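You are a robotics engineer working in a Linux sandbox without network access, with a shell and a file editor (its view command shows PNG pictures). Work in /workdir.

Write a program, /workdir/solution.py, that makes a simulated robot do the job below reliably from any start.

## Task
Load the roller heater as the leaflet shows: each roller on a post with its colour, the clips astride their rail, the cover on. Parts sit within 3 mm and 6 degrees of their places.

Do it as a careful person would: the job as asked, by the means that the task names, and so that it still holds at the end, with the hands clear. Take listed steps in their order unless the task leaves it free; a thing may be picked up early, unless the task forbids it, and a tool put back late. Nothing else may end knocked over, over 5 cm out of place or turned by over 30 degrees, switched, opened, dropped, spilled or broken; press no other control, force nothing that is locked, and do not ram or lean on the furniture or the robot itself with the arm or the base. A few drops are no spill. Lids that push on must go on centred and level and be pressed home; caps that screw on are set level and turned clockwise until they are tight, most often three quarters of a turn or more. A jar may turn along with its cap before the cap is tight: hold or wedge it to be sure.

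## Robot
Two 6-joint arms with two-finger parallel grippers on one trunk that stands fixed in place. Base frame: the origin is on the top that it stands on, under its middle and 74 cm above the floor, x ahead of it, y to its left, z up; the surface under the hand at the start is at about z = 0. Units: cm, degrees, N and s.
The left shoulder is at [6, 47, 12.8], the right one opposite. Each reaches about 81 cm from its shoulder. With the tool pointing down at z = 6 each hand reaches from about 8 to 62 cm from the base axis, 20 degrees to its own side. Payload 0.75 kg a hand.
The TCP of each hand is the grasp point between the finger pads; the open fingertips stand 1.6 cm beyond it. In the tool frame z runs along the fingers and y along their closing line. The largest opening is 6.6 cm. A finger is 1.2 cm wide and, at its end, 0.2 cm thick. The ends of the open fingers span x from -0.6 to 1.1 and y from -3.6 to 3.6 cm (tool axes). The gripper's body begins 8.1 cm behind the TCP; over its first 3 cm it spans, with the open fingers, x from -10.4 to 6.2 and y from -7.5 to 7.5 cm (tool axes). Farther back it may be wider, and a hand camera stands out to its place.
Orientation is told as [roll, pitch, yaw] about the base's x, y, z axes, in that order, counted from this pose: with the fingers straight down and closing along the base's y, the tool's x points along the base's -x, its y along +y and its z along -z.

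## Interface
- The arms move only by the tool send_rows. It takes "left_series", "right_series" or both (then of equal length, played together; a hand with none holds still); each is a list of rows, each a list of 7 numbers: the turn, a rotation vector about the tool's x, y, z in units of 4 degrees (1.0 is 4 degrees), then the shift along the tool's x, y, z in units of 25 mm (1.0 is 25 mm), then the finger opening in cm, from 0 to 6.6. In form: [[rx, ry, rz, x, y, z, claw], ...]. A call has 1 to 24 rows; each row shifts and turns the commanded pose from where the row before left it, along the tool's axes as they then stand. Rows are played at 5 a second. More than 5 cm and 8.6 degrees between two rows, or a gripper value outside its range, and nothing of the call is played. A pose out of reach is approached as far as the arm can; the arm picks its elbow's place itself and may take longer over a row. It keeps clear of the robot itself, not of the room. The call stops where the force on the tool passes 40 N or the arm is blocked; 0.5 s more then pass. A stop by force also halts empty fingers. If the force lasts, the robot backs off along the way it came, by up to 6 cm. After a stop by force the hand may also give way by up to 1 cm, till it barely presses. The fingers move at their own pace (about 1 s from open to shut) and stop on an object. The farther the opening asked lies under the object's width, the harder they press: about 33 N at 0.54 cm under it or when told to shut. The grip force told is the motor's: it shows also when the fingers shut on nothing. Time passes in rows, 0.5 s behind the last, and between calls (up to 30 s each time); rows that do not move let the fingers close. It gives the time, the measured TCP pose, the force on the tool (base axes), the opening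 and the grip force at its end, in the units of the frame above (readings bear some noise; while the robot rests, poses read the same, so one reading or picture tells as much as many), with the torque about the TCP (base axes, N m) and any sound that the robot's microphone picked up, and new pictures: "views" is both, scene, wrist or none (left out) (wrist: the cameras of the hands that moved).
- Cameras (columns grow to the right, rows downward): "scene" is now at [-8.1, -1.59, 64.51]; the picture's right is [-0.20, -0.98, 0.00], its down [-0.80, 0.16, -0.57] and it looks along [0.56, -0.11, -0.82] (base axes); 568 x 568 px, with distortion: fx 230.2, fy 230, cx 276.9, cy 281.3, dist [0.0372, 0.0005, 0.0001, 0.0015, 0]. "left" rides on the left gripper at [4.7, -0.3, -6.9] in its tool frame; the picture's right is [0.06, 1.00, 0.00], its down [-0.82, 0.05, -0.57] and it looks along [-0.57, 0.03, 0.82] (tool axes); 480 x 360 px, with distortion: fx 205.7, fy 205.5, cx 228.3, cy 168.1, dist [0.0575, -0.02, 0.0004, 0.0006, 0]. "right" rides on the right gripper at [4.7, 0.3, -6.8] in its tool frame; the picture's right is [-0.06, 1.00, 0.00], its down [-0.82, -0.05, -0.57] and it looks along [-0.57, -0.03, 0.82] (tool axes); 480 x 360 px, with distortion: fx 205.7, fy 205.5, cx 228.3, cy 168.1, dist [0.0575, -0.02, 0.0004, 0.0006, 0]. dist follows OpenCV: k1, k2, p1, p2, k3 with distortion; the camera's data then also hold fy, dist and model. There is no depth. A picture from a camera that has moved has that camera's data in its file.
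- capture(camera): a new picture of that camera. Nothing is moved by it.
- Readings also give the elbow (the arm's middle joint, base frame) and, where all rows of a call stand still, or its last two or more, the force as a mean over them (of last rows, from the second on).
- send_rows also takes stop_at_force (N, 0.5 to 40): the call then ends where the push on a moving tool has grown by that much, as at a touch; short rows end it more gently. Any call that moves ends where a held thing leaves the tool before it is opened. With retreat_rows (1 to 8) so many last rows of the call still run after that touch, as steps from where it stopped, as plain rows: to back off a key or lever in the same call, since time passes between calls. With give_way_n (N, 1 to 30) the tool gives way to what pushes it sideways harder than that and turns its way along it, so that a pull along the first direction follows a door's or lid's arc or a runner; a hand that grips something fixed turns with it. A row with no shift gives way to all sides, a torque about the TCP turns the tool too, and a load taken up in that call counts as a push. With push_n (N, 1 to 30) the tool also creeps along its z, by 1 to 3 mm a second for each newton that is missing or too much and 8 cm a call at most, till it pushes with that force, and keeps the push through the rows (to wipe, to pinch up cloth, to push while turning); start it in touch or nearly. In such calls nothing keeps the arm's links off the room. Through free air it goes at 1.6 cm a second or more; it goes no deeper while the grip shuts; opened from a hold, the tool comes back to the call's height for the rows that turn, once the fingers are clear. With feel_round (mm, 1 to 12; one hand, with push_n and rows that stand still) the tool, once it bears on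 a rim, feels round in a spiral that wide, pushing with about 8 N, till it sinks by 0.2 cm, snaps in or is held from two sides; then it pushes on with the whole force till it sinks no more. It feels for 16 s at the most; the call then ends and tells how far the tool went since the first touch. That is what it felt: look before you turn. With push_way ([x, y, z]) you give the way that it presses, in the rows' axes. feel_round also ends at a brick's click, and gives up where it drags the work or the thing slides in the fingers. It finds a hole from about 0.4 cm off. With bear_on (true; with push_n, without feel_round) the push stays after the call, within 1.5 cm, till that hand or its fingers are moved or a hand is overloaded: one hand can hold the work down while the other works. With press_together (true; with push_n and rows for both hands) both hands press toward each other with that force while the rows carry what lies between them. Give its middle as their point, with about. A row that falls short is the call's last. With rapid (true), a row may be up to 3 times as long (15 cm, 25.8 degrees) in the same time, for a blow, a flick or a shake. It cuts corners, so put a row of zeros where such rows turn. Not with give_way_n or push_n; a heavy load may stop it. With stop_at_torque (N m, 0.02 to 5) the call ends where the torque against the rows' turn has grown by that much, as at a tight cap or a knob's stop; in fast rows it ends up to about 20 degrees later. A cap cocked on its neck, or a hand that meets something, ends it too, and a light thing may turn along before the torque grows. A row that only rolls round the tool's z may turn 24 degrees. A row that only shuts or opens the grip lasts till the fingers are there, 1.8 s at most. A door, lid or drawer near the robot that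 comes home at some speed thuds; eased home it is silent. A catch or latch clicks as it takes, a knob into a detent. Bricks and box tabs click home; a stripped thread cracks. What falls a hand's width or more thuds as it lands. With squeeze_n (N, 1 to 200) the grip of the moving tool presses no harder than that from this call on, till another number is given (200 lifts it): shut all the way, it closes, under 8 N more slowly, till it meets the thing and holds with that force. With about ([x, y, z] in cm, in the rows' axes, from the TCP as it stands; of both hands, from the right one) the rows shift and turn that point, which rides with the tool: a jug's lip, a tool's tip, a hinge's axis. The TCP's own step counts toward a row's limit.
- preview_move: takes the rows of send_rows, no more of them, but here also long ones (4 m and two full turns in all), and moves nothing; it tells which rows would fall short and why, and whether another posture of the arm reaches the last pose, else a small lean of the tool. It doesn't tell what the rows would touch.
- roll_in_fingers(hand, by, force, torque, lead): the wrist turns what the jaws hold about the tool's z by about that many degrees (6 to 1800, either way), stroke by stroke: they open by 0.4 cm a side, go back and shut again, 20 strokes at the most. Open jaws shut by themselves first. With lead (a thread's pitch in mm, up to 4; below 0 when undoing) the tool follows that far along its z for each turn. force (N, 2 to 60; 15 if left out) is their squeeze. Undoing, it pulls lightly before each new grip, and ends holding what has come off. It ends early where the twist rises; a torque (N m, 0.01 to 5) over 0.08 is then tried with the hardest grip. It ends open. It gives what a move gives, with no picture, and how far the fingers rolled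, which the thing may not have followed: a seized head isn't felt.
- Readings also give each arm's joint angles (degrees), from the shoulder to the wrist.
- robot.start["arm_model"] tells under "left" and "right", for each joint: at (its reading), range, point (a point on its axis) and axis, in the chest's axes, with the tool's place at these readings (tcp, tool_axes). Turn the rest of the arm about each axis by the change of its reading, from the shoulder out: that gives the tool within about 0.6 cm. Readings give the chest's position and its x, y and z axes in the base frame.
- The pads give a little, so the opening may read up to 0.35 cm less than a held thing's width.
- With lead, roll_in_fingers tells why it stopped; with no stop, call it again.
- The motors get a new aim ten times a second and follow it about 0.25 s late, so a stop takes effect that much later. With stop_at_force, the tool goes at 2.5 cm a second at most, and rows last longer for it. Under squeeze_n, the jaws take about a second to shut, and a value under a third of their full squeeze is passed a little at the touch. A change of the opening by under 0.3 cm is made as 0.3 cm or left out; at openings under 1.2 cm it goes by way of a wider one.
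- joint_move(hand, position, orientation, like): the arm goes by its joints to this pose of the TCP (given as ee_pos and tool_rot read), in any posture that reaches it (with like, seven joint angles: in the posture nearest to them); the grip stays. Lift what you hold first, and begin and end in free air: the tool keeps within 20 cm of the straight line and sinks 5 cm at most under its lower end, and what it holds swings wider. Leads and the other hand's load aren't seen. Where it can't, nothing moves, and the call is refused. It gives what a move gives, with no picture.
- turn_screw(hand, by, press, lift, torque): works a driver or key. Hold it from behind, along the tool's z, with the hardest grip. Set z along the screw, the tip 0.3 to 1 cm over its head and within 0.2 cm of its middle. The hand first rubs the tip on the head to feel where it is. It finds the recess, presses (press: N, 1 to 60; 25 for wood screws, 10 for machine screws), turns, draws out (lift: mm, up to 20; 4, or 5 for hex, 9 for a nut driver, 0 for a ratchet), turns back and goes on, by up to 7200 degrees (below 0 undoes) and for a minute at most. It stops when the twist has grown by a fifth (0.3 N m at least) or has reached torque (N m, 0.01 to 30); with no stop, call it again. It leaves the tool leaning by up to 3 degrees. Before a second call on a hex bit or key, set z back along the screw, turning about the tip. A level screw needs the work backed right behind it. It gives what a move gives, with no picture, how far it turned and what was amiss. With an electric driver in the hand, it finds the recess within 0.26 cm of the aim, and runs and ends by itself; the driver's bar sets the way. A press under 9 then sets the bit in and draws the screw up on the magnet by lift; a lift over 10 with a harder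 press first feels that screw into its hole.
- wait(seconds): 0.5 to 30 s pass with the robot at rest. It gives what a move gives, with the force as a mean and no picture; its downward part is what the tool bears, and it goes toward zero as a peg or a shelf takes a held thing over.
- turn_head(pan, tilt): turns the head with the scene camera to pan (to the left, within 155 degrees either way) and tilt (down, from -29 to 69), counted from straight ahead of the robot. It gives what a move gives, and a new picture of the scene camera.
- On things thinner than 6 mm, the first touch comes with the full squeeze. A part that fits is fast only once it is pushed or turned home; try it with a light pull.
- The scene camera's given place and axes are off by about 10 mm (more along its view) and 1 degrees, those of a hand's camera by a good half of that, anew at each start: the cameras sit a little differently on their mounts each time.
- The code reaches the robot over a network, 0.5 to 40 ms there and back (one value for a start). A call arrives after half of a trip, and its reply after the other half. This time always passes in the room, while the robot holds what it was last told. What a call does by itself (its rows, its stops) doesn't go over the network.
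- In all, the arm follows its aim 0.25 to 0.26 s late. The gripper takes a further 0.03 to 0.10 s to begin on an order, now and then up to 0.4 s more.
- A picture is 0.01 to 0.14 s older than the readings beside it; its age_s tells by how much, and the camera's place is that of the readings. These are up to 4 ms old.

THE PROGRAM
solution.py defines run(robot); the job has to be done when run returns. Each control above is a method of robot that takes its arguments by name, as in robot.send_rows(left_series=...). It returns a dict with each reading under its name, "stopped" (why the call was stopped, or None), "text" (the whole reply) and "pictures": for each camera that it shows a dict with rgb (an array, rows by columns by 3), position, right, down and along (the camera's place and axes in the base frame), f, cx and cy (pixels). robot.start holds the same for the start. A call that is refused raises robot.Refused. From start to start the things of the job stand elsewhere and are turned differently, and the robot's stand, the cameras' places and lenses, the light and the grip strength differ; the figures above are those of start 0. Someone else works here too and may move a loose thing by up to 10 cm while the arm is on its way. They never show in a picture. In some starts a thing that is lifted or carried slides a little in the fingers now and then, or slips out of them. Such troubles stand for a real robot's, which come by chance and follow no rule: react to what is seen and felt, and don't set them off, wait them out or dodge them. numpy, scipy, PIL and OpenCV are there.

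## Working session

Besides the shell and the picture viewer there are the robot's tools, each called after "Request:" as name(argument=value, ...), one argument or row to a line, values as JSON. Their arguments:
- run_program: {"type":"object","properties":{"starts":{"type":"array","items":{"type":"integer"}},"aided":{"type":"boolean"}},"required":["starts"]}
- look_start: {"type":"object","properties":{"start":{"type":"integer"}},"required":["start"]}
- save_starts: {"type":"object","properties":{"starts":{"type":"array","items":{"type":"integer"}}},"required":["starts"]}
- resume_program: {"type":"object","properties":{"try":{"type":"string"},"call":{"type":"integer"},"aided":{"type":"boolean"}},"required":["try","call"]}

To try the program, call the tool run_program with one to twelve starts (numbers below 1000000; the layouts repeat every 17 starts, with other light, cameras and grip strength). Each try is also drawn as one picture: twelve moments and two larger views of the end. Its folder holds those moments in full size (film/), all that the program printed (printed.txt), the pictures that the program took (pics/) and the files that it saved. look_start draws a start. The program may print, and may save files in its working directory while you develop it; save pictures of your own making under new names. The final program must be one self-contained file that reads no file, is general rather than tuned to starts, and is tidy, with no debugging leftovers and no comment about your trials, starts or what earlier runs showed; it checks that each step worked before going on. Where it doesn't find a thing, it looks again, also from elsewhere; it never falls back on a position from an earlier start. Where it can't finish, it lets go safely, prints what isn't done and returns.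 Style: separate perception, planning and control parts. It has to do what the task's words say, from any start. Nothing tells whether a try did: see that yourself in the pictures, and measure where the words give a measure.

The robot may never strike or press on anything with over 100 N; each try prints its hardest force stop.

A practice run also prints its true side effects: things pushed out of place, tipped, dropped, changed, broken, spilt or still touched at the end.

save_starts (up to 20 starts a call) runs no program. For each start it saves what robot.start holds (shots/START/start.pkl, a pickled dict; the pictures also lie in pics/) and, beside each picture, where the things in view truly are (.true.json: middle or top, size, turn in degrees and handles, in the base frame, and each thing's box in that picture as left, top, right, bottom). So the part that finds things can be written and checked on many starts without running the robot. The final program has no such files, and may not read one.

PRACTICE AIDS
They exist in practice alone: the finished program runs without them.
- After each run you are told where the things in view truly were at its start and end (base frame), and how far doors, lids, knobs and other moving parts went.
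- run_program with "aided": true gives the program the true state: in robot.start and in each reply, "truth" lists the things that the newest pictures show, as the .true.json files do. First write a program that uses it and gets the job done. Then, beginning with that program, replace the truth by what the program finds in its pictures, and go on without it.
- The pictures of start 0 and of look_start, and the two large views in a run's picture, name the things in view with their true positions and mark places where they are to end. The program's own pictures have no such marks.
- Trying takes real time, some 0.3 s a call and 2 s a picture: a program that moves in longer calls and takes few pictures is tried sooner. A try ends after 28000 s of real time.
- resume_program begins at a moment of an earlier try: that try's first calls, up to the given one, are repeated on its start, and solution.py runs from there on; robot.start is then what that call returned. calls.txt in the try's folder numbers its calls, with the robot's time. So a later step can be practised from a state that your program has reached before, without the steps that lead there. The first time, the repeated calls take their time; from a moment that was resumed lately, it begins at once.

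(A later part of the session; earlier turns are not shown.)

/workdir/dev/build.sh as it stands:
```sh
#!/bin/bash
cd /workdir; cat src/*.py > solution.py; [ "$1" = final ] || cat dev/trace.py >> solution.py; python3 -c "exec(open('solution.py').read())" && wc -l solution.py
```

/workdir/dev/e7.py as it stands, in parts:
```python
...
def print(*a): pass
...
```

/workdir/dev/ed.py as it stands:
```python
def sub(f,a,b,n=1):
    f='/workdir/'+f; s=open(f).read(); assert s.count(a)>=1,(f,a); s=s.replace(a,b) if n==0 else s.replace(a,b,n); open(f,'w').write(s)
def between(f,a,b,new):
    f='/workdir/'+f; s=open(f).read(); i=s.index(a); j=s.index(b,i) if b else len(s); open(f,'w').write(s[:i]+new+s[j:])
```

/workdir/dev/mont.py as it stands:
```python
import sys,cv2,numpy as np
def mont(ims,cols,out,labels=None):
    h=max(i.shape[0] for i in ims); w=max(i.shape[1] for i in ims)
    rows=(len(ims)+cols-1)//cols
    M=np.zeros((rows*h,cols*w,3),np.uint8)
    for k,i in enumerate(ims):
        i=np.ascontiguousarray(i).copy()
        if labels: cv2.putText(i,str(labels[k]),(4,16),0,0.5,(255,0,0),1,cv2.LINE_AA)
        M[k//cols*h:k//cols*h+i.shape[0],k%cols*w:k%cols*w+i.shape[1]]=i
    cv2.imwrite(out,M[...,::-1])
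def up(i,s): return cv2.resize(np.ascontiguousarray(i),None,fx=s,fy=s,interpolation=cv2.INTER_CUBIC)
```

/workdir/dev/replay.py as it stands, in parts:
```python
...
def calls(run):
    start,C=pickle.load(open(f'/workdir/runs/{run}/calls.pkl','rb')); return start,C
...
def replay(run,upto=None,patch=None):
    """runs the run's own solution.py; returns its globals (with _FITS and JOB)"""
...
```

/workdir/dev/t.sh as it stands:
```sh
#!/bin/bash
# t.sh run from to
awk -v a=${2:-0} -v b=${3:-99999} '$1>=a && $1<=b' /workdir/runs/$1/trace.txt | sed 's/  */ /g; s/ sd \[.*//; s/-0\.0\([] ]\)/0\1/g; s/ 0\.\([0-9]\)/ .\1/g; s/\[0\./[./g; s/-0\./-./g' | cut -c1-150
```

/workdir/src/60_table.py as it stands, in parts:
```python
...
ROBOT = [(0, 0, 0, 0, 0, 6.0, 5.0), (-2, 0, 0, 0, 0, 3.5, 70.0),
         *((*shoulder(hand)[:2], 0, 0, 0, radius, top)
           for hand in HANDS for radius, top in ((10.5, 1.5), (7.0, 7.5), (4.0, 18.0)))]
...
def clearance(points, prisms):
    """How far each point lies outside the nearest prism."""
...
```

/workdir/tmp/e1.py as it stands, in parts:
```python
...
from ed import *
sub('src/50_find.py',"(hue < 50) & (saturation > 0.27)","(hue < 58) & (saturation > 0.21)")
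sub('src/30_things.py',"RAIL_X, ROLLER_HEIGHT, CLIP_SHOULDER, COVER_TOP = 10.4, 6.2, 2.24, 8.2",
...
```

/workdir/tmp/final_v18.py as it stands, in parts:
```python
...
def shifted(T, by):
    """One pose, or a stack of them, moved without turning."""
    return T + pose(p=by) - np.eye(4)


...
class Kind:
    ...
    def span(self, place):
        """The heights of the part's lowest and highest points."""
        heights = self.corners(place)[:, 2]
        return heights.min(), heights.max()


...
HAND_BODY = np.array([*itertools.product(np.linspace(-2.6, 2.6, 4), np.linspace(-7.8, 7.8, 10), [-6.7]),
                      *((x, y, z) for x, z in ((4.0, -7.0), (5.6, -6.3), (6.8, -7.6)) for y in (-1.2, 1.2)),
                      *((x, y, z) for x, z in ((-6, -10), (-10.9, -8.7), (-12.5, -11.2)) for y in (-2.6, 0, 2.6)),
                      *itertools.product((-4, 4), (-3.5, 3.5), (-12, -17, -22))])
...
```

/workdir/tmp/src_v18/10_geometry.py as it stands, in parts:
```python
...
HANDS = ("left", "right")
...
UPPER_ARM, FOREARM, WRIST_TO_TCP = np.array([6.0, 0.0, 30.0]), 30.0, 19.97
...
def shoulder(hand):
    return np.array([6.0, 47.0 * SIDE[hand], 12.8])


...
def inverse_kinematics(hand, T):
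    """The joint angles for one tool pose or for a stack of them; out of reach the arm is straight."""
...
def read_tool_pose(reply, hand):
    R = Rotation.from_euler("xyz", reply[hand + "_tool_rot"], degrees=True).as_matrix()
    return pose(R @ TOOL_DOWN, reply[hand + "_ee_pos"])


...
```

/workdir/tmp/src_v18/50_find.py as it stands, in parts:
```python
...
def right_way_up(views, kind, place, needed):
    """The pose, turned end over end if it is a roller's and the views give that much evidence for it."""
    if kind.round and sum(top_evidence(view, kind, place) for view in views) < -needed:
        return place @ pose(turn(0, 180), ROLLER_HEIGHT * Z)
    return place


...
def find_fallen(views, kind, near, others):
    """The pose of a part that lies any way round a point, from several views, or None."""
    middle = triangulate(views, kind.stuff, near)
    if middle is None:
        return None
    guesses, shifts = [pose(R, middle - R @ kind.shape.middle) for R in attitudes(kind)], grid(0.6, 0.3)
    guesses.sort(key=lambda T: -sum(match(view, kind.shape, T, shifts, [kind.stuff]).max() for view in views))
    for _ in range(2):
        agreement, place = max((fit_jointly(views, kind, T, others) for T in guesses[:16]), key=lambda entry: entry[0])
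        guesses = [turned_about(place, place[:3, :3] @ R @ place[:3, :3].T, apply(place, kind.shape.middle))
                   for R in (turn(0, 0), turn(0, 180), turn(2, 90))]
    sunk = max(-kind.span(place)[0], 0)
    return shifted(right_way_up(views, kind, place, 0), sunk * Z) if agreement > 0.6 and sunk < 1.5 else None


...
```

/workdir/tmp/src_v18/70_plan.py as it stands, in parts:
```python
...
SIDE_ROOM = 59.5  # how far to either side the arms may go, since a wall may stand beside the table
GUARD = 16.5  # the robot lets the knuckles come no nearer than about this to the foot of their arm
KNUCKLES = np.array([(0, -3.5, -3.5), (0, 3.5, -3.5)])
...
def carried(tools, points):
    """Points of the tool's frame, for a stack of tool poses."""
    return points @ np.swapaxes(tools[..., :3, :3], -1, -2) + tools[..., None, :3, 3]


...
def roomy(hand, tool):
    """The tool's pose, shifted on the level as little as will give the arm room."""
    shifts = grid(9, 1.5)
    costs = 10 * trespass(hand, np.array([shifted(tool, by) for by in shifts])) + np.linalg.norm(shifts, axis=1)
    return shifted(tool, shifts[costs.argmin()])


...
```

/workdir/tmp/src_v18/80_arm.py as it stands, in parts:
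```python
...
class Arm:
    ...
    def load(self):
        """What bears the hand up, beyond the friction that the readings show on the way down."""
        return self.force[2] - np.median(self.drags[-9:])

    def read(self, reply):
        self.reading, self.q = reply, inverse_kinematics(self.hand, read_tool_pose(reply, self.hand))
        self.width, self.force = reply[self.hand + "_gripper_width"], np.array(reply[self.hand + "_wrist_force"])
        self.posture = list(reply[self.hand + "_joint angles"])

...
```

Request:
run_program(
  starts=[210,179],
)

```text
start 210: the program ran to its end; ended at 692 s after 400 calls; force stops 0; side effects: none; picture: runs/065_start210/film.png
truly, at the start (base frame, cm): roller heater middle [26.2, -0.1, 4.8], turned 174.0 degrees; large roller middle [47.2, 28.8, 3.7], turned -174.0 degrees; large roller middle [33.1, 24.1, 3.7], turned -1.0 degrees; large roller middle [26.0, 26.6, 3.7], turned -134.0 degrees; large roller middle [26.3, 36.5, 3.7], turned -90.0 degrees; medium roller middle [40.8, 34.2, 3.7], turned -76.0 degrees; medium roller middle [35.8, 37.0, 3.7], turned -90.0 degrees; medium roller middle [31.6, 12.3, 3.1], turned 83.0 degrees; small roller middle [47.0, 18.3, 3.7], turned -179.0 degrees; small roller middle [42.7, 26.6, 3.7], turned 2.0 degrees; small roller middle [33.0, 18.6, 3.7], turned 67.0 degrees; roller clip middle [28.4, -14.6, 1.9], turned 43.0 degrees; roller clip middle [31.9, -22.4, 2.5], turned 177.0 degrees; roller clip middle [25.7, -32.1, 2.5], turned 75.0 degrees; roller clip middle [24.1, -39.0, 2.5], turned -5.0 degrees; clear roller cover middle [42.4, -33.8, 5.7], turned -94.0 degrees
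truly, at the end (base frame, cm): roller heater middle [26.2, -0.1, 4.8], turned 174.0 degrees; large roller middle [21.1, -3.1, 8.1], turned 130.0 degrees; large roller middle [31.1, -4.1, 8.1], turned -43.0 degrees; large roller middle [26.0, -3.6, 8.1], turned 169.0 degrees; large roller middle [36.1, -4.6, 8.1], turned -155.0 degrees; medium roller middle [38.8, 46.0, 1.4], turned 45.0 degrees; medium roller middle [37.2, 2.6, 8.1], turned -166.0 degrees; medium roller middle [31.7, 12.2, 3.1], turned 84.0 degrees; small roller middle [47.0, 18.3, 3.7], turned -179.0 degrees; small roller middle [42.7, 26.6, 3.7], turned 2.0 degrees; small roller middle [33.0, 18.6, 3.7], turned 67.0 degrees; roller clip middle [28.4, -14.6, 1.9], turned 43.0 degrees; roller clip middle [31.9, -22.4, 2.5], turned 177.0 degrees; roller clip middle [25.7, -32.1, 2.5], turned 75.0 degrees; roller clip middle [24.1, -39.0, 2.5], turned -5.0 degrees; clear roller cover middle [42.4, -33.8, 5.7], turned -94.0 degrees
calls 400 | 185 SETBACK the heater is not where it was | 305 SETBACK a medium pink roller is not where it was | 358 SETBACK the left arm stopped short: out of reach | 363 SETBACK the left arm stopped short: out of reach | 369 SETBACK the left arm stopped short: out of reach | 375 SETBACK the left arm stopped short: out of reach | 382 SETBACK the left arm stopped short: out of reach

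start 179: the program ran to its end; ended at 1088 s after 860 calls; force stops 0; side effects: none; picture: runs/065_start179/film.png
truly, at the start (base frame, cm): roller heater middle [24.3, -14.8, 4.8], turned 9.0 degrees; large roller middle [47.7, 24.7, 3.7], turned -102.0 degrees; large roller middle [27.3, 3.9, 3.1], turned 96.0 degrees; large roller middle [27.9, 19.7, 3.7], turned -7.0 degrees; large roller middle [28.1, 28.4, 3.7], turned -102.0 degrees; medium roller middle [46.0, 16.4, 3.7], turned -102.0 degrees; medium roller middle [37.5, 26.9, 3.7], turned -102.0 degrees; medium roller middle [31.5, -1.5, 3.1], turned 16.0 degrees; small roller middle [43.7, 10.1, 3.7], turned -129.0 degrees; small roller middle [42.6, 21.7, 3.7], turned -98.0 degrees; small roller middle [40.0, 0.6, 3.1], turned -27.0 degrees; roller clip middle [24.1, -31.8, 2.5], turned -125.0 degrees; roller clip middle [32.0, -37.5, 2.5], turned -153.0 degrees; roller clip middle [19.2, -54.2, 1.9], turned -88.0 degrees; roller clip middle [24.9, -41.9, 2.5], turned -11.0 degrees; clear roller cover middle [43.4, -42.5, 5.7], turned -90.0 degrees
truly, at the end (base frame, cm): roller heater middle [24.3, -14.9, 4.8], turned 9.0 degrees; large roller middle [28.5, -10.7, 8.1], turned 169.0 degrees; large roller middle [23.5, -11.5, 8.1], turned 68.0 degrees; large roller middle [13.7, -12.9, 8.1], turned -7.0 degrees; large roller middle [18.6, -12.1, 8.1], turned -88.0 degrees; medium roller middle [18.1, -19.6, 8.1], turned -163.0 degrees; medium roller middle [21.9, -19.0, 8.1], turned -113.0 degrees; medium roller middle [14.4, -20.2, 8.1], turned 39.0 degrees; small roller middle [31.4, -17.6, 8.1], turned 130.0 degrees; small roller middle [25.3, -18.6, 8.1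], turned 171.0 degrees; small roller middle [28.4, -18.1, 8.1], turned -27.0 degrees; roller clip middle [33.9, -8.8, 6.9], turned 8.0 degrees; roller clip middle [35.2, -17.7, 6.9], turned 8.0 degrees; roller clip middle [34.8, -14.8, 6.9], turned -171.0 degrees; roller clip middle [34.3, -11.8, 6.9], turned 8.0 degrees; clear roller cover middle [24.3, -14.8, 9.4], turned -172.0 degrees
calls 860 | 828 SETBACK a cover has moved
```

```bash
cd /workdir && dev/t.sh 065_start210 272 400 | grep -v " go " | cut -c1-150; dev/t.sh 065_start210 352 366 | grep " go "; python3 - <<'EOF'
import sys; sys.path.insert(0,'/workdir/dev')
import replay, numpy as np
st,C=replay.calls('065_start210')
for k in (357,358,362,363):
    n,kw,r=C[k-1]; print(k,n,len(kw.get('left_series',[])), r if isinstance(r,str) else (r['left_ee_pos'],r['left_tool_rot'],r['left_joint angles'],[l for l in r['text'].split('\n') if 'reach' in l]))
EOF
```

```text
 273 held medium pink roller 66/82 s0.91 at [37.75 2.84 10.98] yaw -95.4 tilt .5 d [.0 -.1 .0][.03 .01 -.02]
 273 fit heater 141/209 s0.00 at [26.82 -.05 .12] yaw 174.7 tilt .4 d [.3 -.2 .0][-.02 .01 .12]
 277 pressed to 7 N, left -.09 miss [-.05 -.03] push 1 max 2
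 282 pressed to 26 N, left .05 miss [-.06 -.01] push 0 max 2
 285 pressed to 8 N, left .76 miss [-.06 .07] push 10 max 10
 287 fingers 3.4299999999999997 -> 3.41
 288 CHECK_SEATED
 289 fit heater 159/216 s0.00 at [26.85 -.04 .10] yaw 174.7 tilt .3 d [.3 -.2 0][-.02 -.01 .10]
 289 fit medium pink roller NONE
 289 SEEN 4 None
 291 fit heater 184/250 s0.00 at [26.77 -.05 .12] yaw 174.7 tilt .3 d [.2 -.2 .0][.05 .00 .12]
 291 fit medium pink roller NONE
 291 SEEN 4 None
 291 fit heater 190/274 s0.00 at [26.77 -.04 .11] yaw 174.7 tilt .3 d [.2 -.3 .0][.05 .00 .11]
 293 fit heater 67/105 s0.00 at [26.74 -.04 .09] yaw 174.8 tilt .1 d [.1 -.1 .0][.03 -.00 .09]
 293 fit medium pink roller 41/73 s0.54 at [37.57 2.90 5.56] yaw -95.2 tilt .9 d [.4 -.7 .0][-.10 -.10 .49]
 293 SEEN 4 [.4 -.7 .0][-.10 -.10 .49] eye [-.3 -.3 .9]
 295 fit heater NONE
 295 find heater NONE
 295 fit medium pink roller 44/92 s0.75 at [37.74 2.69 5.26] yaw -95.3 tilt 1.7 d [1.2 1.1 -.1][.07 .07 .26]
 295 SEEN 4 [1.2 1.1 -.1][.07 .07 .26] eye [.4 -.6 .6]
 297 fit heater 140/217 s0.00 at [26.78 -.03 -.01] yaw 174.5 tilt .1 d [.1 .0 -.2][-.00 -.01 -.01]
 297 fit medium pink roller 43/88 s0.71 at [37.69 2.82 5.26] yaw -95.5 tilt 1.8 d [.4 -1.7 .0][-.07 -.01 .27]
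 297 SEEN 4 [.4 -1.7 .0][-.07 -.01 .27] eye [-.7 -.3 .7]
 299 fit heater 141/219 s0.00 at [26.73 -.16 .07] yaw 174.8 tilt .2 d [.1 -.2 .0][.03 .12 .07]
 299 fit medium pink roller 45/80 s0.64 at [37.87 2.73 5.31] yaw -95.1 tilt 1.3 d [-.4 -1.1 .1][-.08 .21 .27]
 299 SEEN 4 [-.4 -1.1 .1][-.08 .21 .27] eye [-.6 .5 .6]
 299 SITS 4 [0 -.4 -.1][.04 .07 .09] n 4 felt -.04
 299 PLAN ('left', 'medium pink roller', '[40.9 34.2 3.4]', 'grasp', 35, 'pitch 135', 'slot', None, '[36.6 50.0 1.4]', 'tilt 90', 'cost 20.3')
 299 PICK
 305 find medium pink roller NONE
 305 SETBACK a medium pink roller is not where it was
 305 PRINT a medium pink roller is not where it was
 305 RECOVER
 307 SURVEY
 307 EXAMINE
 315 fallen medium pink roller 4 near [40.9 34.2 1.8] ('[40.98 34.24 3.21]', 'z', '[.00 .02 -1.00]', 'x', '[.76 .65 .01]')
 315 PLAN ('left', 'medium pink roller', '[41.0 34.2 3.2]', 'grasp', 35, 'pitch 135', 'slot', None, '[40.6 44.0 1.4]', 'tilt 90', 'cost 18.0')
 315 PICK
 322 find medium pink roller NONE
 327 fingers .0 -> 2.76
 328 PLAN ('left', 'medium pink roller', 'held', 'grasp', 0, 'pitch 135', 'slot', None, '[40.6 44.0 1.4]', 'tilt 90', 'cost 15.2')
 328 PUT_DOWN
 330 held medium pink roller NONE
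 337 pressed to 4 N, left .45 miss [-.06 -.16] push 8 max 8
 339 fingers 4.5 -> 4.5
 340 PLAN ('left', 'medium pink roller', '[32.1 12.4 2.9]', 'grasp', 8, 'pitch 135', 'slot', None, '[12.6 -12.0 1.4]', 'tilt 90', 'cost 19.0')
 340 PICK
 347 find medium pink roller 30/32 s0.90 at [32.21 12.52 6.22] yaw 77.8 tilt 179.3 d [.3 -.5 0][.21 .09 .00]
 353 fingers .0 -> 2.76
 354 PLAN ('left', 'medium pink roller', 'held', 'grasp', 0, 'pitch 135', 'slot', None, '[12.6 -12.0 1.4]', 'tilt 90', 'cost 16.1')
 354 PUT_DOWN
 357 held medium pink roller 43/49 s0.60 at [12.47 -11.98 15.00] yaw 98.6 tilt 88.5 d [0 2.1 0][-.12 .01 -.11]
 358 SETBACK the left arm stopped short: out of reach
 358 PRINT the left arm stopped short: out of reach
 358 RECOVER
 359 fingers .0 -> 2.76
 359 REFUSED joint_move it found no way there; nothing moved
 360 PLAN ('left', 'medium pink roller', 'held', 'grasp', 0, 'pitch 133', 'slot', None, '[12.6 -12.0 1.4]', 'tilt 90', 'cost 18.6')
 360 PUT_DOWN
 362 held medium pink roller 42/49 s0.67 at [12.50 -12.24 14.93] yaw 90.6 tilt 89.8 d [.1 .3 .0][-.02 .01 -.00]
 363 SETBACK the left arm stopped short: out of reach
 363 PRINT the left arm stopped short: out of reach
 363 RECOVER
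 364 fingers .0 -> 2.76
 366 PLAN ('left', 'medium pink roller', 'held', 'grasp', 0, 'pitch 133', 'slot', None, '[12.6 -12.0 1.4]', 'tilt 90', 'cost 21.1')
 366 PUT_DOWN
 368 held medium pink roller 44/49 s0.71 at [12.55 -11.96 15.01] yaw 89.2 tilt 90.2 d [.0 0 .0][-.00 .00 -.00]
 369 SETBACK the left arm stopped short: out of reach
 369 PRINT the left arm stopped short: out of reach
 369 RECOVER
 370 fingers .0 -> 2.76
 372 PLAN ('left', 'medium pink roller', 'held', 'grasp', 0, 'pitch 133', 'slot', None, '[12.6 -12.0 1.4]', 'tilt 90', 'cost 23.6')
 372 PUT_DOWN
 374 held medium pink roller 42/48 s0.79 at [12.62 -12.04 15.10] yaw 87.2 tilt 90.5 d [0 -.1 .0][.00 .00 -.00]
 375 SETBACK the left arm stopped short: out of reach
 375 PRINT the left arm stopped short: out of reach
 375 RECOVER
 376 fingers .0 -> 2.76
 379 PLAN ('left', 'medium pink roller', 'held', 'grasp', 0, 'pitch 133', 'slot', None, '[12.6 -12.0 1.4]', 'tilt 90', 'cost 26.1')
 379 PUT_DOWN
 381 held medium pink roller 44/49 s0.67 at [12.60 -12.06 15.03] yaw 89.2 tilt 90.2 d [.1 .0 .0][.00 .00 .00]
 382 SETBACK the left arm stopped short: out of reach
 382 PRINT the left arm stopped short: out of reach
 382 RECOVER
 383 fingers .0 -> 2.76
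 385 PUT_DOWN
 388 held medium pink roller 32/48 s0.93 at [32.30 12.49 20.22] yaw 167.5 tilt 179.2 d [0 -.8 0][-.17 .01 -.05]
 396 pressed to 4 N, left .55 miss [-.05 .08] push 7 max 7
 398 fingers 4.53 -> 4.53
 399 PARK
 400 PRINT not done: 2 x medium pink roller not in place
 400 PRINT not done: 3 x small green roller not in place
 400 PRINT not done: 4 x clip not in place
 400 PRINT not done: 1 x cover not in place
 400 END t 692.5 cpu 151
 352 go l [32.02 12.46 2.02] miss [.0 -.1 .3] [.14 .07 .10] b0 F [0 -4 4] w 4.5
 354 go l [32.29 12.34 19.77] miss [.5 -.3 -.4] [-.08 .18 -.05] b0.2 F [2 1 -9] w 2.76
 356 go l [12.64 -11.93 15.12] miss [1.4 -.5 -.9] [-.00 -.07 -.22] b0.0 F [3 26 -5] w 2.76
 361 go l [12.52 -12.21 14.95] miss [.8 .0 .2] [.11 .21 -.06] b0.0 F [2 20 -4] w 2.76
 365 go l [12.57 -12.93 14.42] miss [.3 .2 .1] [-.19 .11 .49] b0.0 F [3 18 -7] w 2.76
357 send_rows 1 ([14.5, -12.09, 16.07], [16.8, 48.0, -169.1], [96.7, 48.8, 0.0, 39.8, -50.1, 87.4, -79.5], [])
358 send_rows 2 ([14.51, -12.09, 16.05], [16.9, 48.0, -169.0], [96.7, 48.8, 0.0, 39.8, -50.1, 87.3, -79.4], ["left hand out of reach, approached as far as the arm can: row 1 (row 1: the arm would meet the robot's body; short by 3.5 cm and 1.0 degrees)"])
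362 send_rows 1 ([14.57, -12.42, 15.9], [15.3, 46.6, -171.8], [96.1, 49.0, 0.0, 38.8, -48.2, 86.8, -81.9], [])
363 send_rows 2 ([14.43, -13.06, 13.33], [16.4, 46.1, -171.5], [96.1, 50.1, 0.0, 41.5, -48.2, 83.2, -78.7], ["left hand out of reach, approached as far as the arm can: row 2 (row 2: the arm would meet the robot's body; short by 3.5 cm and 1.0 degrees)"])
```

```bash
cd /workdir && sed -n 1,112p src/70_plan.py; grep -n "def inverse_kinematics" -B22 -A32 src/10_geometry.py
```

```text
# =============================================================================
# Planning
# =============================================================================

CARRY = 13.5  # the height of a carried part's lowest point
PICK_MARGIN, RELEASE_MARGIN = 1.8, 0.7
RELAY_COST = 5.0
SIDE_ROOM = 59.5  # how far to either side the arms may go, since a wall may stand beside the table
GUARD = 16.5  # the robot lets the knuckles come no nearer than about this to the foot of their arm
KNUCKLES = np.array([(0, -3.5, -3.5), (0, 3.5, -3.5)])
LOWEST_JOINTS, HIGHEST_JOINTS = np.array([-130, -90, 27, -95, 20, -160]), np.array([130, 62, 158, 95, 119, 160])
WIDE_AIMS = ((30, 20), (30, 42), (45, 26))
FURTHER_AIMS = ((16, 8), (44, 4), (46, 46), (18, 30), (30, 56), (54, 14))

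# A part goes to a slot, with its place in the heater's frame, or to a place on the table, with no slot.
Move = namedtuple("Move", "cost hand part grasp pick_turn slot place")


def reaches(q):
    return ((q > LOWEST_JOINTS) & (q < HIGHEST_JOINTS)).all(-1)


def carried(tools, points):
    """Points of the tool's frame, for a stack of tool poses."""
    return points @ np.swapaxes(tools[..., :3, :3], -1, -2) + tools[..., None, :3, 3]


def outreach(points):
    """How far the hand reaches toward the leaflet, which leans at the back of the table."""
    return (points[..., 0] - 0.5 * points[..., 2]).max(-1) - 46


def trespass(hand, tools):
    """By how much the arm comes too near to a side wall or to the robot itself, for a stack of tool poses."""
    bearing, lean = np.radians(np.moveaxis(inverse_kinematics(hand, tools), -1, 0)[:2])
    elbow, body = shoulder(hand)[1] + UPPER_ARM[2] * np.sin(lean) * np.sin(bearing), carried(tools, HAND_BODY)
    aside = np.maximum(np.abs(elbow) + 3.5, np.abs(body[..., 1]).max(-1)) - SIDE_ROOM
    guarded = GUARD - np.linalg.norm(carried(tools, KNUCKLES) - shoulder(hand) * [1, 1, 0.25], axis=-1).min(-1)
    inside = 1.5 - clearance(body, ROBOT).min(-1)
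    return np.maximum(aside, 0) + 0.3 * np.maximum(guarded, 0) ** 2 + 3 * np.maximum(inside, 0)


def roomy(hand, tool):
    """The tool's pose, shifted on the level as little as will give the arm room."""
    shifts = grid(9, 1.5)
    costs = 10 * trespass(hand, np.array([shifted(tool, by) for by in shifts])) + np.linalg.norm(shifts, axis=1)
    return shifted(tool, shifts[costs.argmin()])


def within_reach(model, tool, pivot):
    """The tool's pose, leant toward the shoulder about the pivot as far as the arm needs it."""
    axis = unit(np.cross(Z, shoulder(model.hand) - pivot))
    for angle in np.arange(0, 20, 0.5):
        leant = turned_about(tool, Rotation.from_rotvec(np.radians(angle) * axis).as_matrix(), pivot)
        if model.joints(leant)[2] > LOWEST_JOINTS[2]:
            break
    return leant


def swing(model, start, end):
    """Poses on an arc round the shoulder, turning as the joints do on their straight way."""
    first, last, centre = model.joints(start), model.joints(end), shoulder(model.hand)
    a, b = (np.array([np.hypot(x, y), np.arctan2(y, x), z]) for x, y, z in (T[:3, 3] - centre for T in (start, end)))

    def pose_at(t):
        radius, bearing, z = a + t * (b - a)
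        return pose(model.tool(first + t * (last - first))[:3, :3],
                    centre + [radius * np.cos(bearing), radius * np.sin(bearing), z])

    step = 20 * max((to_twist(inverse(pose_at(t)) @ pose_at(t + 0.05)) for t in (0, 0.5, 0.95)), key=np.linalg.norm)
    count = int(max(np.linalg.norm(step[3:]) / 3.0, np.degrees(np.linalg.norm(step[:3])) / 7.0)) + 1
    return [roomy(model.hand, pose_at(k / count)) for k in range(1, count)] + [end]


def aloft(kind, place):
    """The pose at which a part is carried over a place."""
    return shifted(place, max(CARRY - kind.span(place)[0], 0) * Z)


def drawn_back(tool, rise):
    """The tool's pose, drawn back along its fingers until it has risen by that much."""
    return shifted(tool, tool[:3, 2] * rise / tool[2, 2])


def way_up(tool):
    """The way up between the fingers, scaled to rise by 1."""
    way = Z - tool[2, 1] * tool[:3, 1]
    return way / way[2]


def overshoot(grasp):
    """How far along the rail to aim a clip: it swivels toward the camera as it slides, the more if the hand leans."""
    return 0.02 + 0.0002 * (180 - tilt_of(grasp.tool)) ** 2


# ---- Where to look from -----------------------------------------------------

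def vantages(model, aims, heights, pitches, ahead, asides=(0,)):
    """Tool poses that the arm reaches and from which its camera sees one of the aims, with their joint angles."""
    tools = []
    for aim, yaw, pitch, height, aside in itertools.product(aims, range(0, 360, 15), pitches, heights, asides):
        tool = tool_pose((0, 0, height), yaw, pitch)
        eye, ray = apply(tool, model.mount[:3, 3]), tool[:3, :3] @ [-ahead, aside, 1]
        tools.append(shifted(tool, aim - eye - ray * (aim[2] - eye[2]) / ray[2]))
    tools = np.array(tools)
    q, points = model.joints(tools), carried(tools, hand_points(FULLY_OPEN))
    clear = (clearance(points, ROBOT).min(-1) > 3) & (outreach(points) < 0) & (trespass(model.hand, tools) == 0)
    good = reaches(q) & (q[:, 2] > 36) & (np.abs(q[:, 5]) < 110) & clear
    return tools[good], q[good]


def varied_vantages(model, aims, heights, count):
111-def spread(turns, shifts):
112-    """The covariance of a twist with these deviations about and along the axes."""
113-    return np.diag(np.r_[np.radians(turns) * np.ones(3), np.multiply(shifts, np.ones(3))] ** 2)
114-
115-
116-# ---- The arm ----------------------------------------------------------------
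117-
118-UPPER_ARM, FOREARM, WRIST_TO_TCP = np.array([6.0, 0.0, 30.0]), 30.0, 19.97
119-FLANGE = turn(1, 90)
120-
121-
122-def shoulder(hand):
123-    return np.array([6.0, 47.0 * SIDE[hand], 12.8])
124-
125-
126-def forward_kinematics(hand, q):
127-    upper = turn(2, q[0]) @ turn(1, q[1])
128-    fore = upper @ turn(1, q[2] - 90)
129-    R = fore @ turn(0, q[3]) @ turn(1, q[4]) @ turn(0, q[5]) @ FLANGE
130-    return pose(R, shoulder(hand) + upper @ UPPER_ARM + fore[:, 0] * FOREARM + R[:, 2] * WRIST_TO_TCP)
131-
132-
133:def inverse_kinematics(hand, T):
134-    """The joint angles for one tool pose or for a stack of them; out of reach the arm is straight."""
135-    wrist = T[..., :3, 3] - T[..., :3, 2] * WRIST_TO_TCP - shoulder(hand)
136-    x, y, z = np.moveaxis(wrist, -1, 0)
137-    upper, crook = np.linalg.norm(UPPER_ARM), np.arctan2(UPPER_ARM[0], UPPER_ARM[2])
138-    bend = np.arccos(np.clip((x * x + y * y + z * z - upper ** 2 - FOREARM ** 2) / (2 * upper * FOREARM), -1, 1))
139-    rise = np.arctan2(z, np.hypot(x, y)) + np.arctan2(FOREARM * np.sin(bend), upper + FOREARM * np.cos(bend))
140-    a1, dip = np.arctan2(y, x), bend - rise
141-    ahead = np.stack([np.cos(a1) * np.cos(dip), np.sin(a1) * np.cos(dip), -np.sin(dip)], -1)
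142-    across = np.stack([-np.sin(a1), np.cos(a1), 0 * a1], -1)
143-    M = np.stack([ahead, across, np.cross(ahead, across)], -2) @ T[..., :3, :3] @ FLANGE.T
144-    return np.degrees(np.stack([a1, np.pi / 2 - crook - rise, bend + crook,
145-                                np.arctan2(M[..., 1, 0], -M[..., 2, 0]),
146-                                np.arccos(np.clip(M[..., 0, 0], -1, 1)),
147-                                np.arctan2(M[..., 0, 1], M[..., 0, 2])], -1))
148-
149-
150-def tool_pose(position, yaw=0.0, pitch=0.0):
151-    """Fingers down, turned by yaw, then pitched so that they point away from the camera's side."""
152-    return pose(turn(2, yaw) @ turn(1, -pitch) @ TOOL_DOWN, position)
153-
154-
155-def read_tool_pose(reply, hand):
156-    R = Rotation.from_euler("xyz", reply[hand + "_tool_rot"], degrees=True).as_matrix()
157-    return pose(R @ TOOL_DOWN, reply[hand + "_ee_pos"])
158-
159-
160-def read_camera_pose(picture):
161-    u, _, vt = np.linalg.svd(np.array([picture["right"], picture["down"], picture["along"]]).T)
162-    return pose(u @ vt, picture["position"])
163-
164-
```

```bash
cd /workdir && grep -n "HAND_BODY =" -A3 src/*.py; cat > tmp/fore.py <<'EOF'
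import sys,glob; sys.path.insert(0,'/workdir/dev')
exec(open('/workdir/dev/load.py').read())
import replay
def fore(hand,tools):
    bearing, lean = np.radians(np.moveaxis(inverse_kinematics(hand, tools), -1, 0)[:2])
    r=UPPER_ARM[2]*np.sin(lean)+UPPER_ARM[0]*np.cos(lean); z=UPPER_ARM[2]*np.cos(lean)-UPPER_ARM[0]*np.sin(lean)
    elbow=shoulder(hand)+np.stack([r*np.cos(bearing),r*np.sin(bearing),z],-1)
    wrist=tools[...,:3,3]-WRIST_TO_TCP*tools[...,:3,2]
    return clearance(np.linspace(elbow,wrist,16,axis=-2),ROBOT[:2]).min(-1)
out=[]
for f in sorted(glob.glob('/workdir/runs/0[4-6]*/calls.pkl')):
    run=f.split('/')[-2]; st,C=replay.calls(run); ks=[k for k,c in enumerate(C) if not isinstance(c[2],str)]
    for h in HANDS:
        g=fore(h,np.array([read_tool_pose(C[k][2],h) for k in ks]))
        out.append((g.min().round(1),run,h,ks[g.argmin()]+1))
        for k,v in zip(ks,g):
            t=C[k][2]['text']
            if "robot's body" in t and h+' hand out' in t: print(run,h,k+1,'forearm gap %.1f'%v,C[k][2][h+'_ee_pos'],C[k][2][h+'_tool_rot'])
print(len(out),[(float(a),*b) for a,*b in sorted(out)[:14]])
EOF
python3 tmp/fore.py
```

```text
src/30_things.py:202:HAND_BODY = np.array([*itertools.product(np.linspace(-2.6, 2.6, 4), np.linspace(-7.8, 7.8, 10), [-6.7]),
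src/30_things.py-203-                      *((x, y, z) for x, z in ((4.0, -7.0), (5.6, -6.3), (6.8, -7.6)) for y in (-1.2, 1.2)),
src/30_things.py-204-                      *((x, y, z) for x, z in ((-6, -10), (-10.9, -8.7), (-12.5, -11.2)) for y in (-2.6, 0, 2.6)),
src/30_things.py-205-                      *itertools.product((-4, 4), (-3.5, 3.5), (-12, -17, -22))])
065_start210 left 358 forearm gap -0.8 [14.51, -12.09, 16.05] [16.9, 48.0, -169.0]
065_start210 left 363 forearm gap -0.5 [14.43, -13.06, 13.33] [16.4, 46.1, -171.5]
065_start210 left 369 forearm gap -0.4 [14.57, -12.2, 12.53] [15.2, 46.0, -172.0]
065_start210 left 375 forearm gap -0.2 [14.72, -12.42, 13.23] [15.2, 46.1, -172.0]
065_start210 left 382 forearm gap -0.3 [14.59, -12.47, 12.88] [15.1, 46.1, -172.2]
214 [(-0.8, '065_start210', 'left', 359), (4.0, '048_start134', 'left', 713), (4.5, '049_start145', 'left', 48), (4.6, '048_start128', 'left', 66), (4.7, '052_start166', 'right', 749), (4.8, '052_start149', 'right', 1195), (4.9, '042_start124', 'right', 30), (4.9, '043_start124', 'right', 30), (4.9, '045_start128', 'left', 49), (5.0, '044_start124', 'right', 30), (5.0, '047_start132', 'right', 111), (5.0, '055_start183', 'right', 822), (5.1, '045_start132', 'right', 946), (5.6, '050_start149', 'right', 30)]
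```

```bash
cd /workdir && python3 - <<'EOF'
exec(open('/workdir/dev/ed.py').read())
between('src/70_plan.py','def trespass(hand, tools):','def roomy(','''def forearm(hand, tools):
    """Points from the top of the upper arm to the wrist, for a stack of tool poses."""
    bearing, lean = np.radians(np.moveaxis(inverse_kinematics(hand, tools), -1, 0)[:2])
    upper = UPPER_ARM[2] * np.stack([np.sin(lean) * np.cos(bearing), np.sin(lean) * np.sin(bearing), np.cos(lean)], -1)
    return np.linspace(shoulder(hand) + upper, tools[..., :3, 3] - WRIST_TO_TCP * tools[..., :3, 2], 10, axis=-2)


def trespass(hand, tools):
    """By how much the arm comes too near to a side wall or to the robot itself, for a stack of tool poses."""
    limb, body = forearm(hand, tools), carried(tools, HAND_BODY)
    aside = np.maximum(np.abs(limb[..., 0, 1]) + 3.5, np.abs(body[..., 1]).max(-1)) - SIDE_ROOM
    guarded = GUARD - np.linalg.norm(carried(tools, KNUCKLES) - shoulder(hand) * [1, 1, 0.25], axis=-1).min(-1)
    inside = np.maximum(1.5 - clearance(body, ROBOT).min(-1), 3.5 - clearance(limb, ROBOT).min(-1))
    return np.maximum(aside, 0) + 0.3 * np.maximum(guarded, 0) ** 2 + 3 * np.maximum(inside, 0)


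''')
sub('src/50_find.py','''    sunk = max(-kind.span(place)[0], 0)
    return shifted(right_way_up(views, kind, place, 0), sunk * Z) if agreement > 0.6 and sunk < 1.5 else None
''','''    place = right_way_up(views, kind, place, 0.3 * place[2, 2])  # in doubt, a roller stands on its foot
    sunk = max(-kind.span(place)[0], 0)
    return shifted(place, sunk * Z) if agreement > 0.6 and sunk < 1.5 else None
''')
EOF
awk 'length>120{print FILENAME": "FNR}' src/*.py; dev/build.sh; python3 - <<'EOF'
import sys,glob; sys.path.insert(0,'/workdir/dev')
exec(open('/workdir/dev/load.py').read())
import replay
O={}; exec(open('/workdir/tmp/final_v18.py').read(),O)
for f in sorted(glob.glob('/workdir/runs/0[5-6]*/calls.pkl')):
    run=f.split('/')[-2]; st,C=replay.calls(run)
    for h in HANDS:
        T=np.array([read_tool_pose(c[2],h) for c in C if not isinstance(c[2],str)])
        d=np.abs(trespass(h,T)-O['trespass'](h,T))
        if d.max()>1e-6: print(run,h,d.max().round(1),(d>1e-6).sum())
print(trespass('left',T[0]),trespass('left',T[:0]))
EOF
```

```text
2407 solution.py
065_start210 left 12.5 30
0.0 []
```

Request:
run_program(
  starts=[210],
)

```text
start 210: the program ran to its end; ended at 1134 s after 816 calls; force stops 0; side effects: none; picture: runs/066_start210/film.png
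truly, at the start (base frame, cm): roller heater middle [26.2, -0.1, 4.8], turned 174.0 degrees; large roller middle [47.2, 28.8, 3.7], turned -174.0 degrees; large roller middle [33.1, 24.1, 3.7], turned -1.0 degrees; large roller middle [26.0, 26.6, 3.7], turned -134.0 degrees; large roller middle [26.3, 36.5, 3.7], turned -90.0 degrees; medium roller middle [40.8, 34.2, 3.7], turned -76.0 degrees; medium roller middle [35.8, 37.0, 3.7], turned -90.0 degrees; medium roller middle [31.6, 12.3, 3.1], turned 83.0 degrees; small roller middle [47.0, 18.3, 3.7], turned -179.0 degrees; small roller middle [42.7, 26.6, 3.7], turned 2.0 degrees; small roller middle [33.0, 18.6, 3.7], turned 67.0 degrees; roller clip middle [28.4, -14.6, 1.9], turned 43.0 degrees; roller clip middle [31.9, -22.4, 2.5], turned 177.0 degrees; roller clip middle [25.7, -32.1, 2.5], turned 75.0 degrees; roller clip middle [24.1, -39.0, 2.5], turned -5.0 degrees; clear roller cover middle [42.4, -33.8, 5.7], turned -94.0 degrees
truly, at the end (base frame, cm): roller heater middle [26.2, -0.1, 4.8], turned 174.0 degrees; large roller middle [21.1, -3.1, 8.1], turned 130.0 degrees; large roller middle [31.0, -4.0, 8.1], turned -39.0 degrees; large roller middle [26.0, -3.6, 8.1], turned 176.0 degrees; large roller middle [36.1, -4.5, 8.1], turned -158.0 degrees; medium roller middle [37.1, 2.6, 8.1], turned -147.0 degrees; medium roller middle [29.5, 3.4, 8.1], turned -158.0 degrees; medium roller middle [33.4, 3.0, 8.1], turned 124.0 degrees; small roller middle [19.9, 4.3, 8.1], turned -170.0 degrees; small roller middle [23.0, 4.0, 8.1], turned -12.0 degrees; small roller middle [26.1, 3.7, 8.1], turned 112.0 degrees; roller clip middle [15.7, -0.5, 7.0], turned -7.0 degrees; roller clip middle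 [15.5, -3.4, 7.0], turned 174.0 degrees; roller clip middle [16.3, 5.4, 6.9], turned 174.0 degrees; roller clip middle [16.0, 2.5, 6.9], turned -6.0 degrees; clear roller cover middle [26.2, -0.1, 9.4], turned 174.0 degrees
calls 816 | 210 SETBACK the heater is not where it was | 276 SETBACK a medium pink roller is not where it was | 323 SETBACK the heater is not where it was | 399 SETBACK the heater is not where it was
```

Request:
save_starts(
  starts=[1020,1021,1022,1023,1024,1025,1026,1027,1028,1029,1030,1031,1032,1033,1034,1035,1036,1037,1038,1039],
)

```text
shots/1020: start.pkl, pics/000_scene.true.json, pics/000_right.true.json, pics/000_left.true.json
shots/1021: start.pkl, pics/000_scene.true.json, pics/000_right.true.json, pics/000_left.true.json
shots/1022: start.pkl, pics/000_scene.true.json, pics/000_right.true.json, pics/000_left.true.json
shots/1023: start.pkl, pics/000_scene.true.json, pics/000_right.true.json, pics/000_left.true.json
shots/1024: start.pkl, pics/000_scene.true.json, pics/000_right.true.json, pics/000_left.true.json
shots/1025: start.pkl, pics/000_scene.true.json, pics/000_right.true.json, pics/000_left.true.json
shots/1026: start.pkl, pics/000_scene.true.json, pics/000_right.true.json, pics/000_left.true.json
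shots/1027: start.pkl, pics/000_scene.true.json, pics/000_right.true.json, pics/000_left.true.json
shots/1028: start.pkl, pics/000_scene.true.json, pics/000_right.true.json, pics/000_left.true.json
shots/1029: start.pkl, pics/000_scene.true.json, pics/000_right.true.json, pics/000_left.true.json
shots/1030: start.pkl, pics/000_scene.true.json, pics/000_right.true.json, pics/000_left.true.json
shots/1031: start.pkl, pics/000_scene.true.json, pics/000_right.true.json, pics/000_left.true.json
shots/1032: start.pkl, pics/000_scene.true.json, pics/000_right.true.json, pics/000_left.true.json
shots/1033: start.pkl, pics/000_scene.true.json, pics/000_right.true.json, pics/000_left.true.json
shots/1034: start.pkl, pics/000_scene.true.json, pics/000_right.true.json, pics/000_left.true.json
shots/1035: start.pkl, pics/000_scene.true.json, pics/000_right.true.json, pics/000_left.true.json
shots/1036: start.pkl, pics/000_scene.true.json, pics/000_right.true.json, pics/000_left.true.json
shots/1037: start.pkl, pics/000_scene.true.json, pics/000_right.true.json, pics/000_left.true.json
shots/1038: start.pkl, pics/000_scene.true.json, pics/000_right.true.json, pics/000_left.true.json
shots/1039: start.pkl, pics/000_scene.true.json, pics/000_right.true.json, pics/000_left.true.json
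```

Request:
save_starts(
  starts=[1040,1041,1042,1043,1044,1045,1046,1047,1048,1049,1050,1051,1052,1053,1054,1055,1056,1057,1058,1059],
)

```text
shots/1040: start.pkl, pics/000_scene.true.json, pics/000_right.true.json, pics/000_left.true.json
shots/1041: start.pkl, pics/000_scene.true.json, pics/000_right.true.json, pics/000_left.true.json
shots/1042: start.pkl, pics/000_scene.true.json, pics/000_right.true.json, pics/000_left.true.json
shots/1043: start.pkl, pics/000_scene.true.json, pics/000_right.true.json, pics/000_left.true.json
shots/1044: start.pkl, pics/000_scene.true.json, pics/000_right.true.json, pics/000_left.true.json
shots/1045: start.pkl, pics/000_scene.true.json, pics/000_right.true.json, pics/000_left.true.json
shots/1046: start.pkl, pics/000_scene.true.json, pics/000_right.true.json, pics/000_left.true.json
shots/1047: start.pkl, pics/000_scene.true.json, pics/000_right.true.json, pics/000_left.true.json
shots/1048: start.pkl, pics/000_scene.true.json, pics/000_right.true.json, pics/000_left.true.json
shots/1049: start.pkl, pics/000_scene.true.json, pics/000_right.true.json, pics/000_left.true.json
shots/1050: start.pkl, pics/000_scene.true.json, pics/000_right.true.json, pics/000_left.true.json
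shots/1051: start.pkl, pics/000_scene.true.json, pics/000_right.true.json, pics/000_left.true.json
shots/1052: start.pkl, pics/000_scene.true.json, pics/000_right.true.json, pics/000_left.true.json
shots/1053: start.pkl, pics/000_scene.true.json, pics/000_right.true.json, pics/000_left.true.json
shots/1054: start.pkl, pics/000_scene.true.json, pics/000_right.true.json, pics/000_left.true.json
shots/1055: start.pkl, pics/000_scene.true.json, pics/000_right.true.json, pics/000_left.true.json
shots/1056: start.pkl, pics/000_scene.true.json, pics/000_right.true.json, pics/000_left.true.json
shots/1057: start.pkl, pics/000_scene.true.json, pics/000_right.true.json, pics/000_left.true.json
shots/1058: start.pkl, pics/000_scene.true.json, pics/000_right.true.json, pics/000_left.true.json
shots/1059: start.pkl, pics/000_scene.true.json, pics/000_right.true.json, pics/000_left.true.json
```

Request:
save_starts(
  starts=[1060,1061,1062,1063,1064,1065,1066,1067,1068,1069,1070,1071,1072,1073,1074,1075,1076,1077,1078,1079],
)

```text
shots/1060: start.pkl, pics/000_scene.true.json, pics/000_right.true.json, pics/000_left.true.json
shots/1061: start.pkl, pics/000_scene.true.json, pics/000_right.true.json, pics/000_left.true.json
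shots/1062: start.pkl, pics/000_scene.true.json, pics/000_right.true.json, pics/000_left.true.json
shots/1063: start.pkl, pics/000_scene.true.json, pics/000_right.true.json, pics/000_left.true.json
shots/1064: start.pkl, pics/000_scene.true.json, pics/000_right.true.json, pics/000_left.true.json
shots/1065: start.pkl, pics/000_scene.true.json, pics/000_right.true.json, pics/000_left.true.json
shots/1066: start.pkl, pics/000_scene.true.json, pics/000_right.true.json, pics/000_left.true.json
shots/1067: start.pkl, pics/000_scene.true.json, pics/000_right.true.json, pics/000_left.true.json
shots/1068: start.pkl, pics/000_scene.true.json, pics/000_right.true.json, pics/000_left.true.json
shots/1069: start.pkl, pics/000_scene.true.json, pics/000_right.true.json, pics/000_left.true.json
shots/1070: start.pkl, pics/000_scene.true.json, pics/000_right.true.json, pics/000_left.true.json
shots/1071: start.pkl, pics/000_scene.true.json, pics/000_right.true.json, pics/000_left.true.json
shots/1072: start.pkl, pics/000_scene.true.json, pics/000_right.true.json, pics/000_left.true.json
shots/1073: start.pkl, pics/000_scene.true.json, pics/000_right.true.json, pics/000_left.true.json
shots/1074: start.pkl, pics/000_scene.true.json, pics/000_right.true.json, pics/000_left.true.json
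shots/1075: start.pkl, pics/000_scene.true.json, pics/000_right.true.json, pics/000_left.true.json
shots/1076: start.pkl, pics/000_scene.true.json, pics/000_right.true.json, pics/000_left.true.json
shots/1077: start.pkl, pics/000_scene.true.json, pics/000_right.true.json, pics/000_left.true.json
shots/1078: start.pkl, pics/000_scene.true.json, pics/000_right.true.json, pics/000_left.true.json
shots/1079: start.pkl, pics/000_scene.true.json, pics/000_right.true.json, pics/000_left.true.json
```

Request:
save_starts(
  starts=[1080,1081,1082,1083,1084,1085,1086,1087,1088,1089,1090,1091,1092,1093,1094,1095,1096,1097,1098,1099],
)

```text
shots/1080: start.pkl, pics/000_scene.true.json, pics/000_right.true.json, pics/000_left.true.json
shots/1081: start.pkl, pics/000_scene.true.json, pics/000_right.true.json, pics/000_left.true.json
shots/1082: start.pkl, pics/000_scene.true.json, pics/000_right.true.json, pics/000_left.true.json
shots/1083: start.pkl, pics/000_scene.true.json, pics/000_right.true.json, pics/000_left.true.json
shots/1084: start.pkl, pics/000_scene.true.json, pics/000_right.true.json, pics/000_left.true.json
shots/1085: start.pkl, pics/000_scene.true.json, pics/000_right.true.json, pics/000_left.true.json
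shots/1086: start.pkl, pics/000_scene.true.json, pics/000_right.true.json, pics/000_left.true.json
shots/1087: start.pkl, pics/000_scene.true.json, pics/000_right.true.json, pics/000_left.true.json
shots/1088: start.pkl, pics/000_scene.true.json, pics/000_right.true.json, pics/000_left.true.json
shots/1089: start.pkl, pics/000_scene.true.json, pics/000_right.true.json, pics/000_left.true.json
shots/1090: start.pkl, pics/000_scene.true.json, pics/000_right.true.json, pics/000_left.true.json
shots/1091: start.pkl, pics/000_scene.true.json, pics/000_right.true.json, pics/000_left.true.json
shots/1092: start.pkl, pics/000_scene.true.json, pics/000_right.true.json, pics/000_left.true.json
shots/1093: start.pkl, pics/000_scene.true.json, pics/000_right.true.json, pics/000_left.true.json
shots/1094: start.pkl, pics/000_scene.true.json, pics/000_right.true.json, pics/000_left.true.json
shots/1095: start.pkl, pics/000_scene.true.json, pics/000_right.true.json, pics/000_left.true.json
shots/1096: start.pkl, pics/000_scene.true.json, pics/000_right.true.json, pics/000_left.true.json
shots/1097: start.pkl, pics/000_scene.true.json, pics/000_right.true.json, pics/000_left.true.json
shots/1098: start.pkl, pics/000_scene.true.json, pics/000_right.true.json, pics/000_left.true.json
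shots/1099: start.pkl, pics/000_scene.true.json, pics/000_right.true.json, pics/000_left.true.json
```

Request:
save_starts(
  starts=[1100,1101,1102,1103,1104,1105,1106,1107,1108,1109,1110,1111,1112,1113,1114,1115,1116,1117,1118,1119],
)

```text
shots/1100: start.pkl, pics/000_scene.true.json, pics/000_right.true.json, pics/000_left.true.json
shots/1101: start.pkl, pics/000_scene.true.json, pics/000_right.true.json, pics/000_left.true.json
shots/1102: start.pkl, pics/000_scene.true.json, pics/000_right.true.json, pics/000_left.true.json
shots/1103: start.pkl, pics/000_scene.true.json, pics/000_right.true.json, pics/000_left.true.json
shots/1104: start.pkl, pics/000_scene.true.json, pics/000_right.true.json, pics/000_left.true.json
shots/1105: start.pkl, pics/000_scene.true.json, pics/000_right.true.json, pics/000_left.true.json
shots/1106: start.pkl, pics/000_scene.true.json, pics/000_right.true.json, pics/000_left.true.json
shots/1107: start.pkl, pics/000_scene.true.json, pics/000_right.true.json, pics/000_left.true.json
shots/1108: start.pkl, pics/000_scene.true.json, pics/000_right.true.json, pics/000_left.true.json
shots/1109: start.pkl, pics/000_scene.true.json, pics/000_right.true.json, pics/000_left.true.json
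shots/1110: start.pkl, pics/000_scene.true.json, pics/000_right.true.json, pics/000_left.true.json
shots/1111: start.pkl, pics/000_scene.true.json, pics/000_right.true.json, pics/000_left.true.json
shots/1112: start.pkl, pics/000_scene.true.json, pics/000_right.true.json, pics/000_left.true.json
shots/1113: start.pkl, pics/000_scene.true.json, pics/000_right.true.json, pics/000_left.true.json
shots/1114: start.pkl, pics/000_scene.true.json, pics/000_right.true.json, pics/000_left.true.json
shots/1115: start.pkl, pics/000_scene.true.json, pics/000_right.true.json, pics/000_left.true.json
shots/1116: start.pkl, pics/000_scene.true.json, pics/000_right.true.json, pics/000_left.true.json
shots/1117: start.pkl, pics/000_scene.true.json, pics/000_right.true.json, pics/000_left.true.json
shots/1118: start.pkl, pics/000_scene.true.json, pics/000_right.true.json, pics/000_left.true.json
shots/1119: start.pkl, pics/000_scene.true.json, pics/000_right.true.json, pics/000_left.true.json
```

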